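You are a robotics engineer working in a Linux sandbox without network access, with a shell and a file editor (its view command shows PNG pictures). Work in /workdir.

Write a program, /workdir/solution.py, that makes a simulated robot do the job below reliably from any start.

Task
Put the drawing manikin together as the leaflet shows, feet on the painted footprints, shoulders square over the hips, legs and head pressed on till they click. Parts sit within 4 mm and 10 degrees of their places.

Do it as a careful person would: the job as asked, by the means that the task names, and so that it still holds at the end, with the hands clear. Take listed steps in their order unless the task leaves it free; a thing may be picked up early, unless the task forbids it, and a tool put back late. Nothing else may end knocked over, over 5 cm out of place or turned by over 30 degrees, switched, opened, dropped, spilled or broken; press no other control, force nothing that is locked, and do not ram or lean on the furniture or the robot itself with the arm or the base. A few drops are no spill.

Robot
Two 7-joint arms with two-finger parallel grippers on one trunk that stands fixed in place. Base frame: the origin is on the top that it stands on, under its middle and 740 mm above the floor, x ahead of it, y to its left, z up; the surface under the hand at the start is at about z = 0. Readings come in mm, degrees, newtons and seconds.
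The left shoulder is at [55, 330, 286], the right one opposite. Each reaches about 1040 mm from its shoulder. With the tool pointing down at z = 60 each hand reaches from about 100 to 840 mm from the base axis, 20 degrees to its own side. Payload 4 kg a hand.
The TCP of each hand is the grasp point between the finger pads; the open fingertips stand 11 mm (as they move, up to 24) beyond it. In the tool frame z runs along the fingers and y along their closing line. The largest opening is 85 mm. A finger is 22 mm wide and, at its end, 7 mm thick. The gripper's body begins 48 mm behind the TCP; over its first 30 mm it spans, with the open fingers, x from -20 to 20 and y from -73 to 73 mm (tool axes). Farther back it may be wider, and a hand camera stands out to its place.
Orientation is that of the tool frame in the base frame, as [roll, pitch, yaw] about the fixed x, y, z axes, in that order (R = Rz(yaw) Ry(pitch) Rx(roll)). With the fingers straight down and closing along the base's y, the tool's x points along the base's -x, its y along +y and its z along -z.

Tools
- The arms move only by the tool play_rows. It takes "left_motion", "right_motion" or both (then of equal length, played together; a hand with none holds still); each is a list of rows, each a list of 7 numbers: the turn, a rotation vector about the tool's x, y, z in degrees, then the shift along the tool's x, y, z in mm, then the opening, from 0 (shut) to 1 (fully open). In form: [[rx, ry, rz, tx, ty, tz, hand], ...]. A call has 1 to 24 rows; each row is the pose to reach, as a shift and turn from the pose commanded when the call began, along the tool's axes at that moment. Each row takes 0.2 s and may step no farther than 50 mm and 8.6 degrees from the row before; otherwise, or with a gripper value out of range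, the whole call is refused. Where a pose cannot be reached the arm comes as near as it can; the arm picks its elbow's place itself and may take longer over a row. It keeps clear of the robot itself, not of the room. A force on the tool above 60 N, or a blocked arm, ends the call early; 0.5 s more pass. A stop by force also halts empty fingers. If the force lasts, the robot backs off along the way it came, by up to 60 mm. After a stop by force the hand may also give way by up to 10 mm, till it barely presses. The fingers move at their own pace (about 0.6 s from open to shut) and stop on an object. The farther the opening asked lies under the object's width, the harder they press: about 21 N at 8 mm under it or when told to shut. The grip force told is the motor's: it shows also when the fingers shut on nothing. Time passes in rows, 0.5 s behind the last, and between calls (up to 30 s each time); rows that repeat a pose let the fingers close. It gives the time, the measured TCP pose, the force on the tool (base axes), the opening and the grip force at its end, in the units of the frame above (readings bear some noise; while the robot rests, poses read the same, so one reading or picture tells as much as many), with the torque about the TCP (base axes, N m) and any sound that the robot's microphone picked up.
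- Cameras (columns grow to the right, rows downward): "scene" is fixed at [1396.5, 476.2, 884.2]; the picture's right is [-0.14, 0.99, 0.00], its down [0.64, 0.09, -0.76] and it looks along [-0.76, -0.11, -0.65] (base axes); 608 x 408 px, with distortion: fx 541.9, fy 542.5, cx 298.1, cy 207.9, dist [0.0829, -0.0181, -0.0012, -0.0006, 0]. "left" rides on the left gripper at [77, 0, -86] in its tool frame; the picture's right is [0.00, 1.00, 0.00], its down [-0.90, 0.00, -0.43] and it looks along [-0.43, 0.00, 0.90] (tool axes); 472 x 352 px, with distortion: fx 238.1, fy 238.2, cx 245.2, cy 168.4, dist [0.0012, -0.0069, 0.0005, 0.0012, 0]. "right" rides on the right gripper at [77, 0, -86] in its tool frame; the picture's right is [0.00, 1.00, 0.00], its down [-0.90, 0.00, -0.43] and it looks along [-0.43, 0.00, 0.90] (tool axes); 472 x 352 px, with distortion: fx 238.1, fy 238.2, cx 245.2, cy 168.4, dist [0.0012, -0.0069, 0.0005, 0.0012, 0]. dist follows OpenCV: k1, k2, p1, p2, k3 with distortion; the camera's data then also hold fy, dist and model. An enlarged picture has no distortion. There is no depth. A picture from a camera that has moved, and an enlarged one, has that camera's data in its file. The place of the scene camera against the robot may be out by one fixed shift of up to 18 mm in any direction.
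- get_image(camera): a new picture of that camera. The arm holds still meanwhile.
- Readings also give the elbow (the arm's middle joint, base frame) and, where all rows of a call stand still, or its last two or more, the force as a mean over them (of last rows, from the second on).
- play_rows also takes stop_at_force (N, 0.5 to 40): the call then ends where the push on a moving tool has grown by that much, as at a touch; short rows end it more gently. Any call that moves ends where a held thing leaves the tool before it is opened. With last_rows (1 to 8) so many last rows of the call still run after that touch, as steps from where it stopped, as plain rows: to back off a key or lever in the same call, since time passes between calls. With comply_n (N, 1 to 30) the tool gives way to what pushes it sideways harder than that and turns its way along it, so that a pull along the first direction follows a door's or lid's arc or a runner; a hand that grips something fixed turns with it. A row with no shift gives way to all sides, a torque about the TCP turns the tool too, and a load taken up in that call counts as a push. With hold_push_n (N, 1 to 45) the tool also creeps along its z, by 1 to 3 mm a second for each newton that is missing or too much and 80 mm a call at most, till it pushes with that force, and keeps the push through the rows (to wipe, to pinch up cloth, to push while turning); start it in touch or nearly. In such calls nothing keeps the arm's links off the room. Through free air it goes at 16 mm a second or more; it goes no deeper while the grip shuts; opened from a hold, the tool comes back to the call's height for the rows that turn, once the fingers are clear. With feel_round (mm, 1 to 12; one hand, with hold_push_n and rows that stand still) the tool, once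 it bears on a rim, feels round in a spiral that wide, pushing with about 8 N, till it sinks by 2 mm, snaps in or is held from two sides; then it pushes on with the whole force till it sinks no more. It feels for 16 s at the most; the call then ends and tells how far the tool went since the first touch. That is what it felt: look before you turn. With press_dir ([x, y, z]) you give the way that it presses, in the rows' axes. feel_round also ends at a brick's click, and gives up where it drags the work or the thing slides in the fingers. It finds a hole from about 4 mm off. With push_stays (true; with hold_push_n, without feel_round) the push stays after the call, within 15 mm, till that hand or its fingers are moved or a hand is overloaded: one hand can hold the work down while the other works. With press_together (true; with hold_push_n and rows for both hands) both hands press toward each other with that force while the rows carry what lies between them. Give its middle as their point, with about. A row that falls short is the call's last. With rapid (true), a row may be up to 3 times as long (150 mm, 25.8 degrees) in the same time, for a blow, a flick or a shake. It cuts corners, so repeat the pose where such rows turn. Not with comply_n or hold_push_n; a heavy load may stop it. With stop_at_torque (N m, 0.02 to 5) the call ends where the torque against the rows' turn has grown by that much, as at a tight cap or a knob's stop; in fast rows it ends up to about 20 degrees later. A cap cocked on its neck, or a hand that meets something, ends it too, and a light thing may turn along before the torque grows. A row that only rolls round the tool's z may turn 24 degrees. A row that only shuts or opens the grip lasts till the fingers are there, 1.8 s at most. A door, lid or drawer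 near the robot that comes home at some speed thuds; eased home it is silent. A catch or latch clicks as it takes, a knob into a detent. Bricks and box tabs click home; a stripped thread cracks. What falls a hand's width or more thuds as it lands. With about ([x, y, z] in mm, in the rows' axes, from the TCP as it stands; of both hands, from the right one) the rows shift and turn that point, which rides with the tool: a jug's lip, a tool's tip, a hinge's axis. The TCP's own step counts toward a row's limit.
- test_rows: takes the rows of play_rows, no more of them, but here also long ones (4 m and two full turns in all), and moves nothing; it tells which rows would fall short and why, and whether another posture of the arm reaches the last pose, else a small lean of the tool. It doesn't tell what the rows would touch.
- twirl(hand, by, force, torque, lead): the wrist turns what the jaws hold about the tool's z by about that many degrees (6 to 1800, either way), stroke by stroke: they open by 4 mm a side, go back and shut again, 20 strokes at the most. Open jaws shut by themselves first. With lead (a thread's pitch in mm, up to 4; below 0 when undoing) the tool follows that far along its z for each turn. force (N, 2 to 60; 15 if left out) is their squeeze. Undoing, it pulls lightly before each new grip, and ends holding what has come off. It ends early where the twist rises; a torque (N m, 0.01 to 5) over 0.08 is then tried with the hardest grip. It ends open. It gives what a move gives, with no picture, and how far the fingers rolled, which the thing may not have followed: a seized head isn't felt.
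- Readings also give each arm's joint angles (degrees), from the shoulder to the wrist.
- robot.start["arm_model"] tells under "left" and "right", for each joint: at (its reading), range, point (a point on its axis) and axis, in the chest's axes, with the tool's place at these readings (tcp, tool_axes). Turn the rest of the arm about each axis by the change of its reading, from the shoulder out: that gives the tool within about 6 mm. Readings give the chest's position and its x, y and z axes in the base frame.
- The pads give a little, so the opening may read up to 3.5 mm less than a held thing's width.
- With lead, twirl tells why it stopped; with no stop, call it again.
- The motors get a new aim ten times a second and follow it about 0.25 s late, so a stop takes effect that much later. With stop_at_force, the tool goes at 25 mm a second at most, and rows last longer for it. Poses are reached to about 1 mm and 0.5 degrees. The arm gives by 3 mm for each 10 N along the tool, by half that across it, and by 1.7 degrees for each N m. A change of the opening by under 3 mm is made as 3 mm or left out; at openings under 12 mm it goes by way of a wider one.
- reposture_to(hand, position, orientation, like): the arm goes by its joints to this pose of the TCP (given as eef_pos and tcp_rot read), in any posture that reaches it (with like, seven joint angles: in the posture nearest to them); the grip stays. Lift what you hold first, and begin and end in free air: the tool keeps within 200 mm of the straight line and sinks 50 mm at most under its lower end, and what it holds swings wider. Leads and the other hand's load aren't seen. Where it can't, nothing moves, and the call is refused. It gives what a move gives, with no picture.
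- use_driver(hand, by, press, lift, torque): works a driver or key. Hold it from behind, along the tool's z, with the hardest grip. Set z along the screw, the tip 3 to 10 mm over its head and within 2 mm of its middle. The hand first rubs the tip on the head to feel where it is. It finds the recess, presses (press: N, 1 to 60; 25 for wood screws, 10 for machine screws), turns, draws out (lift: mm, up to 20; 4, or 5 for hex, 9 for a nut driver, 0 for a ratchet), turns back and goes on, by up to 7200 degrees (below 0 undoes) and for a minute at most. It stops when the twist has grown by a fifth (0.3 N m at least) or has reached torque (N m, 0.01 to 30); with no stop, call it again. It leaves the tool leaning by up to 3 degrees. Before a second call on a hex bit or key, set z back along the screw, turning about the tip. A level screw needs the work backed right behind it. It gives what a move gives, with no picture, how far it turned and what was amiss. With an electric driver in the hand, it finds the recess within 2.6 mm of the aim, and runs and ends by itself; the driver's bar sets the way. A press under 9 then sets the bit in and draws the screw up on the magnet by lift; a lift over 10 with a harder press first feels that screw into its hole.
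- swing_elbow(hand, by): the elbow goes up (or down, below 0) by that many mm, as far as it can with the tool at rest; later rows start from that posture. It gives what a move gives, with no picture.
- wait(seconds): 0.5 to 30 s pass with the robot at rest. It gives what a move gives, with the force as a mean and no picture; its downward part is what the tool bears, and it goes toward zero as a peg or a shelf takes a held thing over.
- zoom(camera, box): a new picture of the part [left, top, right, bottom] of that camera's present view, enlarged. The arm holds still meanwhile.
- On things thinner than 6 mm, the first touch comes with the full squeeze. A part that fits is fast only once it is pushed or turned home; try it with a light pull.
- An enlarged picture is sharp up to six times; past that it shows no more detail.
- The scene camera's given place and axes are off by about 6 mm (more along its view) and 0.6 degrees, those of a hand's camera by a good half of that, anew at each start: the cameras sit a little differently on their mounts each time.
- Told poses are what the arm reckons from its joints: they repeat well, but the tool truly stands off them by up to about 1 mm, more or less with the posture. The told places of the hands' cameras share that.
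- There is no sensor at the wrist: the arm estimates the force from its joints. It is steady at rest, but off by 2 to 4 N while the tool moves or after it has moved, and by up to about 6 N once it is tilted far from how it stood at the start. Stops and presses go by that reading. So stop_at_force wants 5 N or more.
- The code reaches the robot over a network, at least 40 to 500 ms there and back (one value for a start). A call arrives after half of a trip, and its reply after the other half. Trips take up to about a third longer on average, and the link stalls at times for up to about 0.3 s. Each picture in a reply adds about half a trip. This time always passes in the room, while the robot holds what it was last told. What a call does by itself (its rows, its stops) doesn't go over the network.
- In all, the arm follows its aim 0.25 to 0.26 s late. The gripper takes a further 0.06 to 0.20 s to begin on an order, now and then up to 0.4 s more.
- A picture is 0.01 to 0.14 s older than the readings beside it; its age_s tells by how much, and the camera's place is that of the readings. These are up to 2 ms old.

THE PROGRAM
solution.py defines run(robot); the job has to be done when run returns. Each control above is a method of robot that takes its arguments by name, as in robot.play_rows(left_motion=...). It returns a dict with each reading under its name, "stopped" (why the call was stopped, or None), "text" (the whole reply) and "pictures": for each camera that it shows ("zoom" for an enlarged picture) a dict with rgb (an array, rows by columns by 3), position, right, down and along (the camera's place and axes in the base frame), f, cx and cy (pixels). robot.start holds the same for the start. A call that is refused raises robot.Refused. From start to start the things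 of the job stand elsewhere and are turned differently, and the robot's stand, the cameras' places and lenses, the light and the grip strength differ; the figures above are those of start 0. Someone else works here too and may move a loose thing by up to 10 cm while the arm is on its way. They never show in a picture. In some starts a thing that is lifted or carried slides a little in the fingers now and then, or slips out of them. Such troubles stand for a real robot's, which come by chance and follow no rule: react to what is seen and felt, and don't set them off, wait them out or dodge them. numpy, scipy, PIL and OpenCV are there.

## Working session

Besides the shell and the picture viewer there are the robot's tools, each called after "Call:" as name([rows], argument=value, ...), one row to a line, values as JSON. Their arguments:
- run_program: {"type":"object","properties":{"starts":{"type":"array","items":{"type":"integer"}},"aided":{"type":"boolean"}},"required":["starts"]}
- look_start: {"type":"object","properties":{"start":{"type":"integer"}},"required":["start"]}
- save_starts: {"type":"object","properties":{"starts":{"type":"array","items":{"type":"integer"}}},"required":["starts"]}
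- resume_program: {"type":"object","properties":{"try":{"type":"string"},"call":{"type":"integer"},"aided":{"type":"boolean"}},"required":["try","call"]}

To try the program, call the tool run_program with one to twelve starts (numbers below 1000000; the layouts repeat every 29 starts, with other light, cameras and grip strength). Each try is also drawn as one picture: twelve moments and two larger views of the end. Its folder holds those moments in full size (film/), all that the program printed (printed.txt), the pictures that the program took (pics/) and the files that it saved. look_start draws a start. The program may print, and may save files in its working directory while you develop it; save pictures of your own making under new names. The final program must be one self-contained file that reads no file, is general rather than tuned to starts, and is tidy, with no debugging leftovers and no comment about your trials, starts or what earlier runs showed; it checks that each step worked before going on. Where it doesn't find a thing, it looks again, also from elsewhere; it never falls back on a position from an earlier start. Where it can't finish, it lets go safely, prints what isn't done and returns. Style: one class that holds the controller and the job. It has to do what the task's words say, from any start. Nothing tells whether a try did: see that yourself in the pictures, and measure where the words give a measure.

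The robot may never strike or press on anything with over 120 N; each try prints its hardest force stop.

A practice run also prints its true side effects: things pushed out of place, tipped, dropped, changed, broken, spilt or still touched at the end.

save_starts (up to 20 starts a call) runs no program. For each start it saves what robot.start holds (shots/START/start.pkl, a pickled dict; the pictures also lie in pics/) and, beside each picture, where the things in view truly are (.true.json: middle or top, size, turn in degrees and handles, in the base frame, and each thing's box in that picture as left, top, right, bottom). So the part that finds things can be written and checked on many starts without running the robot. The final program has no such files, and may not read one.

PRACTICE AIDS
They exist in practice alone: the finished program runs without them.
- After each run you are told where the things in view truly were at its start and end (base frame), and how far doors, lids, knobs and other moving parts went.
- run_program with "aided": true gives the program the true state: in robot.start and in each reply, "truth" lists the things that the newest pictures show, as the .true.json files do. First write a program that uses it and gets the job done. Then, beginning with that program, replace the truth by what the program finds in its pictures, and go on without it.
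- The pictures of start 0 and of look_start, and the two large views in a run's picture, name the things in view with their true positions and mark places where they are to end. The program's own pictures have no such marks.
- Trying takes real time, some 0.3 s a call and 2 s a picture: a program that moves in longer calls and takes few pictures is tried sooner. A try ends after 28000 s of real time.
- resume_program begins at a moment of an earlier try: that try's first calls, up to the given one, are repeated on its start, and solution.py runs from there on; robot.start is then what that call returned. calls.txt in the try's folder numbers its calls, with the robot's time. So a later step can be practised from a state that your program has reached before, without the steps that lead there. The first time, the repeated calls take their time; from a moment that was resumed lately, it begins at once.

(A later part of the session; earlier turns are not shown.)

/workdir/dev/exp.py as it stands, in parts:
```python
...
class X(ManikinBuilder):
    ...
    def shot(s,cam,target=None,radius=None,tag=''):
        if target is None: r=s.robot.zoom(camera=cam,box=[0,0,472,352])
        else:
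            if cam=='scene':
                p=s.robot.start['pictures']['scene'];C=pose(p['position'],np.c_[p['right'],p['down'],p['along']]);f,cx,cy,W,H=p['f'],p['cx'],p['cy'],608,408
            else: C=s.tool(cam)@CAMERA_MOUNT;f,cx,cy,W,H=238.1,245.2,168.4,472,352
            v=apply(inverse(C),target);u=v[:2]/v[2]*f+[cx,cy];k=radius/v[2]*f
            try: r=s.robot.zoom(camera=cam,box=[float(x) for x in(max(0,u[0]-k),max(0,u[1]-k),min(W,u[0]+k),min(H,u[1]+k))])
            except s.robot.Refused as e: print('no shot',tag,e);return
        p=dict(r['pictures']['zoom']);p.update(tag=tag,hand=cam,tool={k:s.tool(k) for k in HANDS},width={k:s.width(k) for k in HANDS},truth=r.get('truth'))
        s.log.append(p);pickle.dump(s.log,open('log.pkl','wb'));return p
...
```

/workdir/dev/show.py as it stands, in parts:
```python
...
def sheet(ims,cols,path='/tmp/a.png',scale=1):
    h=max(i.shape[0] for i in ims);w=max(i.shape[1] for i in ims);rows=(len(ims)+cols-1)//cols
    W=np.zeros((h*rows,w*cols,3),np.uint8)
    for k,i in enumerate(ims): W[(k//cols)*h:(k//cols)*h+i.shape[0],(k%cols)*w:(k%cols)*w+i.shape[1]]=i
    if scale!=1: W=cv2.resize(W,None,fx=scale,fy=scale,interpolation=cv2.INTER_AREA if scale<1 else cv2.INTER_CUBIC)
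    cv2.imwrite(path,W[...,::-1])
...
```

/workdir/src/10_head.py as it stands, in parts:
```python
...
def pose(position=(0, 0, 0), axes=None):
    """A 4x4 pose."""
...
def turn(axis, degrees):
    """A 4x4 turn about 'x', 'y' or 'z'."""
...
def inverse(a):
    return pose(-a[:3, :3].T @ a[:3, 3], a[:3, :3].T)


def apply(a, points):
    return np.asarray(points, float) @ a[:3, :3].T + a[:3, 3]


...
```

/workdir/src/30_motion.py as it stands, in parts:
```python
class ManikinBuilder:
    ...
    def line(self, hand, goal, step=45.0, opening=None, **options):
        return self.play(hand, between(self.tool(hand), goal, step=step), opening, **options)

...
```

View /tmp/a.png

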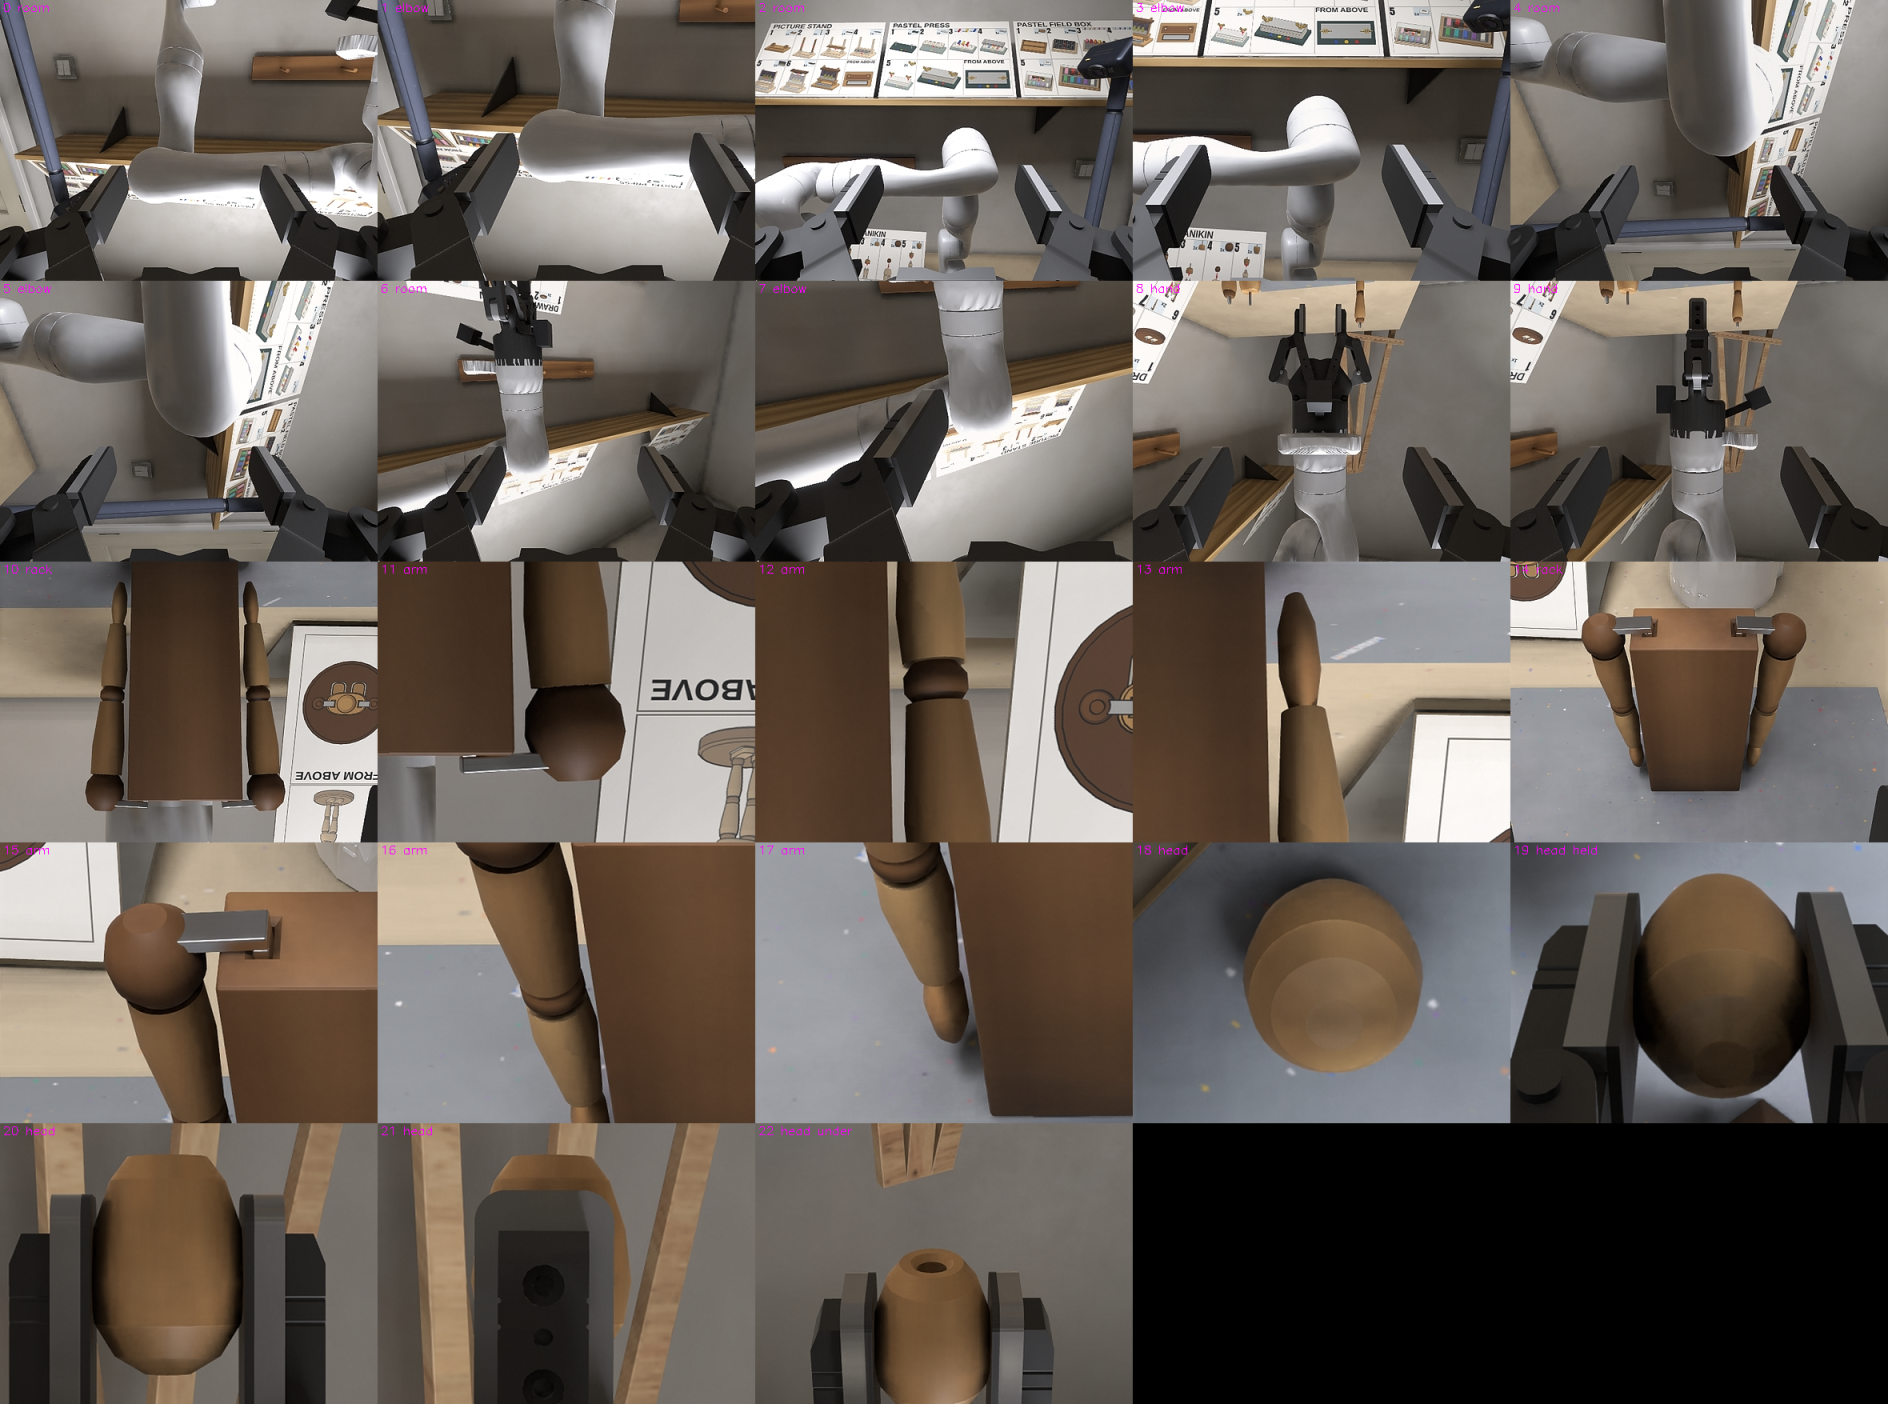

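```bash
cd /workdir
cat > dev/rectify.py <<'E'
from exp import *; from show import *
def proj(p,X):
    v=(np.asarray(X,float)-p['position'])@np.c_[p['right'],p['down'],p['along']]
    u=v[...,:2]/np.maximum(v[...,2:],1e-3)*p['f']+[p['cx'],p['cy']];return u
def plane(p,o,ex,ey,xr,yr,s,g=5,gamma=.7):
    x=np.arange(xr[0]*s,xr[1]*s)/s;y=np.arange(yr[1]*s,yr[0]*s,-1)/s
    u=proj(p,np.array(o)+x[None,:,None]*np.array(ex)+y[:,None,None]*np.array(ey)).astype(np.float32)
    im=cv2.remap(p['rgb'],u[...,0],u[...,1],cv2.INTER_CUBIC);im=(255*(im/255.)**gamma).astype(np.uint8);o=im.copy()
    for a in range(int(np.ceil(xr[0]/g))*g,int(xr[1]),g):
        k=int((a-xr[0])*s);cv2.line(o,(k,0),(k,9999),(0,255,255))
        if a%(2*g)==0: cv2.putText(im,str(a),(k,10),0,.35,(255,0,255))
    for a in range(int(np.ceil(yr[0]/g))*g,int(yr[1]),g):
        k=int((yr[1]-a)*s);cv2.line(o,(0,k),(9999,k),(0,255,255));cv2.putText(im,str(a),(0,k),0,.35,(255,0,255))
    return cv2.addWeighted(im,.8,o,.2,0)
E
cat > /tmp/t.py <<'E'
import sys;sys.path.insert(0,'/workdir/dev')
from rectify import *
L=pickle.load(open('runs/009_start18/log.pkl','rb'))
B=pose([451,-327,0])@turn('z',135)
ims=[]
for i in (0,2,6):
    print(apply(inverse(B),L[i]['position']))
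    ims.append(plane(L[i],apply(B,[0,295,0]),-B[:3,0],UP,(-1000,900),(640,820),.75,g=20 if 0 else 40))
for i in (0,2,6):
    ims.append(plane(L[i],apply(B,[0,530,0]),-B[:3,0],UP,(-1000,900),(400,780),.75,g=40))
cv2.imwrite('/tmp/a.png',np.vstack(ims)[...,::-1])
ims=[]
for i,ax in((8,1),(9,0)):
    T=L[i]['tool']['right'];ims.append(plane(L[i],T[:3,3],T[:3,ax],-T[:3,2],(-110,130),(-30,380),2,g=10,gamma=.5))
sheet(ims,2,'/tmp/b.png')
E
python3 /tmp/t.py
```

```text
[ 218.  -216.4  478.4]
[ 288.7 -258.6  768.6]
[  82.6 -293.3  448.9]
```

View /tmp/a.png

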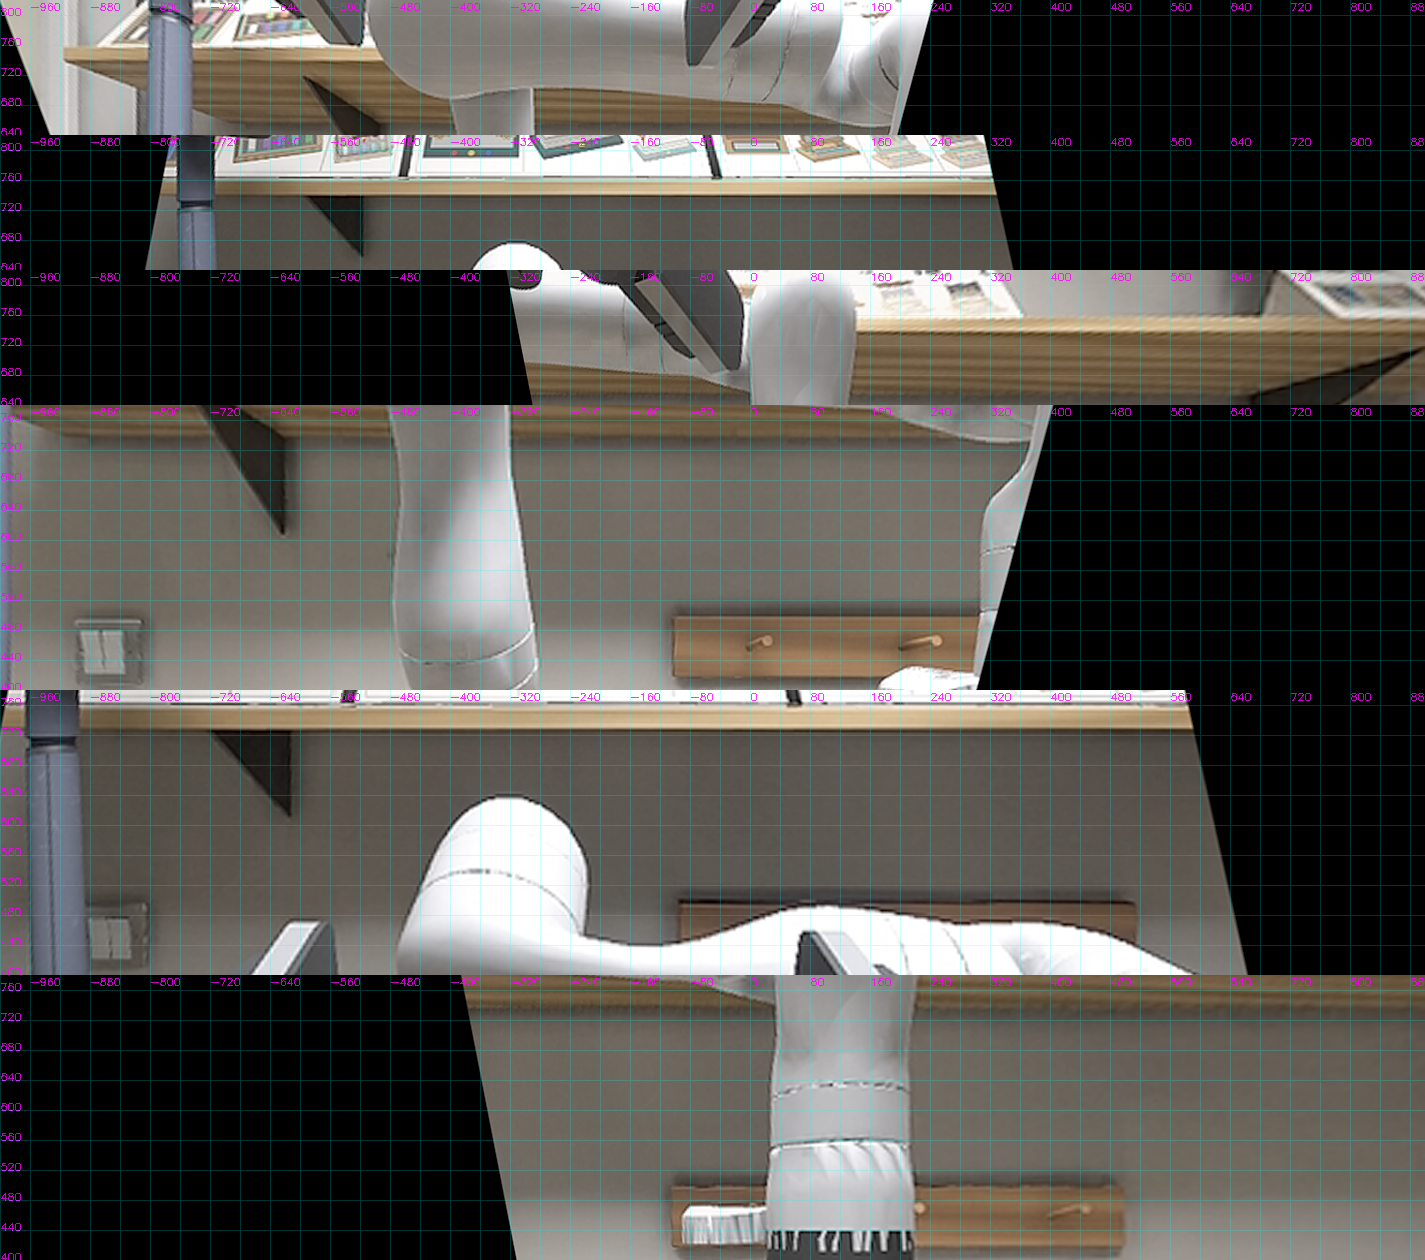

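View /tmp/b.png

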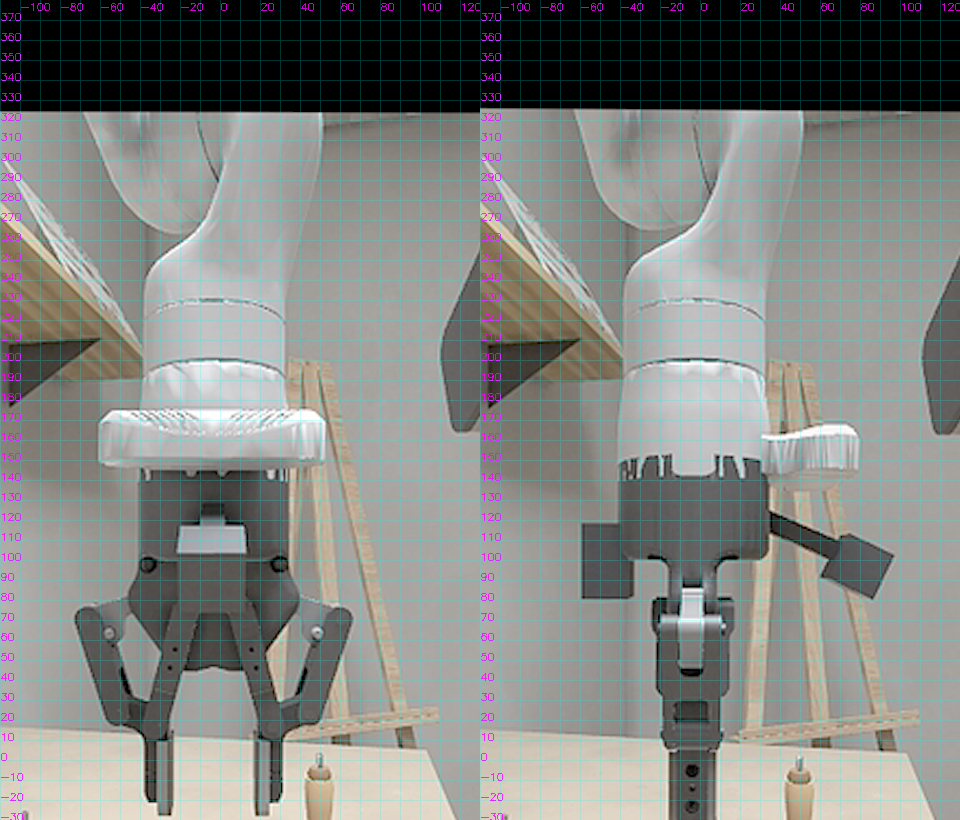

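```bash
cd /workdir; ls -la . src dev runs; wc -l src/* dev/*
```

```text
.:
total 40
drwxr-xr-x  8 agent agent 4096 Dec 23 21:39 .
drwxr-xr-x 22 root  root  4096 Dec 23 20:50 ..
drwxr-xr-x  3 agent agent 4096 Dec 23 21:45 dev
drwxr-xr-x  2 agent agent 4096 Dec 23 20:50 pics
drwxr-xr-x  8 agent agent 4096 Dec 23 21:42 runs
drwxr-xr-x 37 agent agent 4096 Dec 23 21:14 shots
-rw-r--r--  1 agent agent 3342 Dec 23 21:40 solution.py
drwxr-xr-x  2 agent agent 4096 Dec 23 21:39 src
drwxr-xr-x  3 agent agent 4096 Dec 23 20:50 start0

dev:
total 40
drwxr-xr-x 3 agent agent 4096 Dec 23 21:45 .
drwxr-xr-x 8 agent agent 4096 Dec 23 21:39 ..
drwxr-xr-x 2 agent agent 4096 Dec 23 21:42 __pycache__
-rw-r--r-- 1 agent agent 4652 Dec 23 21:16 base.py
-rw-r--r-- 1 agent agent 3186 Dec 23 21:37 exp.py
-rw-r--r-- 1 agent agent 1629 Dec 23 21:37 fake.py
-rw-r--r-- 1 agent agent  935 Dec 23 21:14 kin0.py
-rw-r--r-- 1 agent agent  947 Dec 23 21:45 rectify.py
-rw-r--r-- 1 agent agent  875 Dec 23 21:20 show.py

runs:
total 32
drwxr-xr-x 8 agent agent 4096 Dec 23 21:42 .
drwxr-xr-x 8 agent agent 4096 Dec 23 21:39 ..
drwxr-xr-x 4 agent agent 4096 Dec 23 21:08 003_start6
drwxr-xr-x 4 agent agent 4096 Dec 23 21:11 004_start6
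drwxr-xr-x 4 agent agent 4096 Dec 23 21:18 006_start6
drwxr-xr-x 4 agent agent 4096 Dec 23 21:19 007_start6
drwxr-xr-x 4 agent agent 4096 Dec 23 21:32 008_start6
drwxr-xr-x 4 agent agent 4096 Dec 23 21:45 009_start18

src:
total 36
drwxr-xr-x 2 agent agent  4096 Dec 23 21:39 .
drwxr-xr-x 8 agent agent  4096 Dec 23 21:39 ..
-rw-r--r-- 1 agent agent 10357 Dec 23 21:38 10_head.py
-rw-r--r-- 1 agent agent 12581 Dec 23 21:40 30_motion.py
    241 src/10_head.py
    243 src/30_motion.py
      0 dev/__pycache__
     61 dev/base.py
     45 dev/exp.py
     23 dev/fake.py
     19 dev/kin0.py
     14 dev/rectify.py
     13 dev/show.py
    659 totalwc: dev/__pycache__: Is a directory
```

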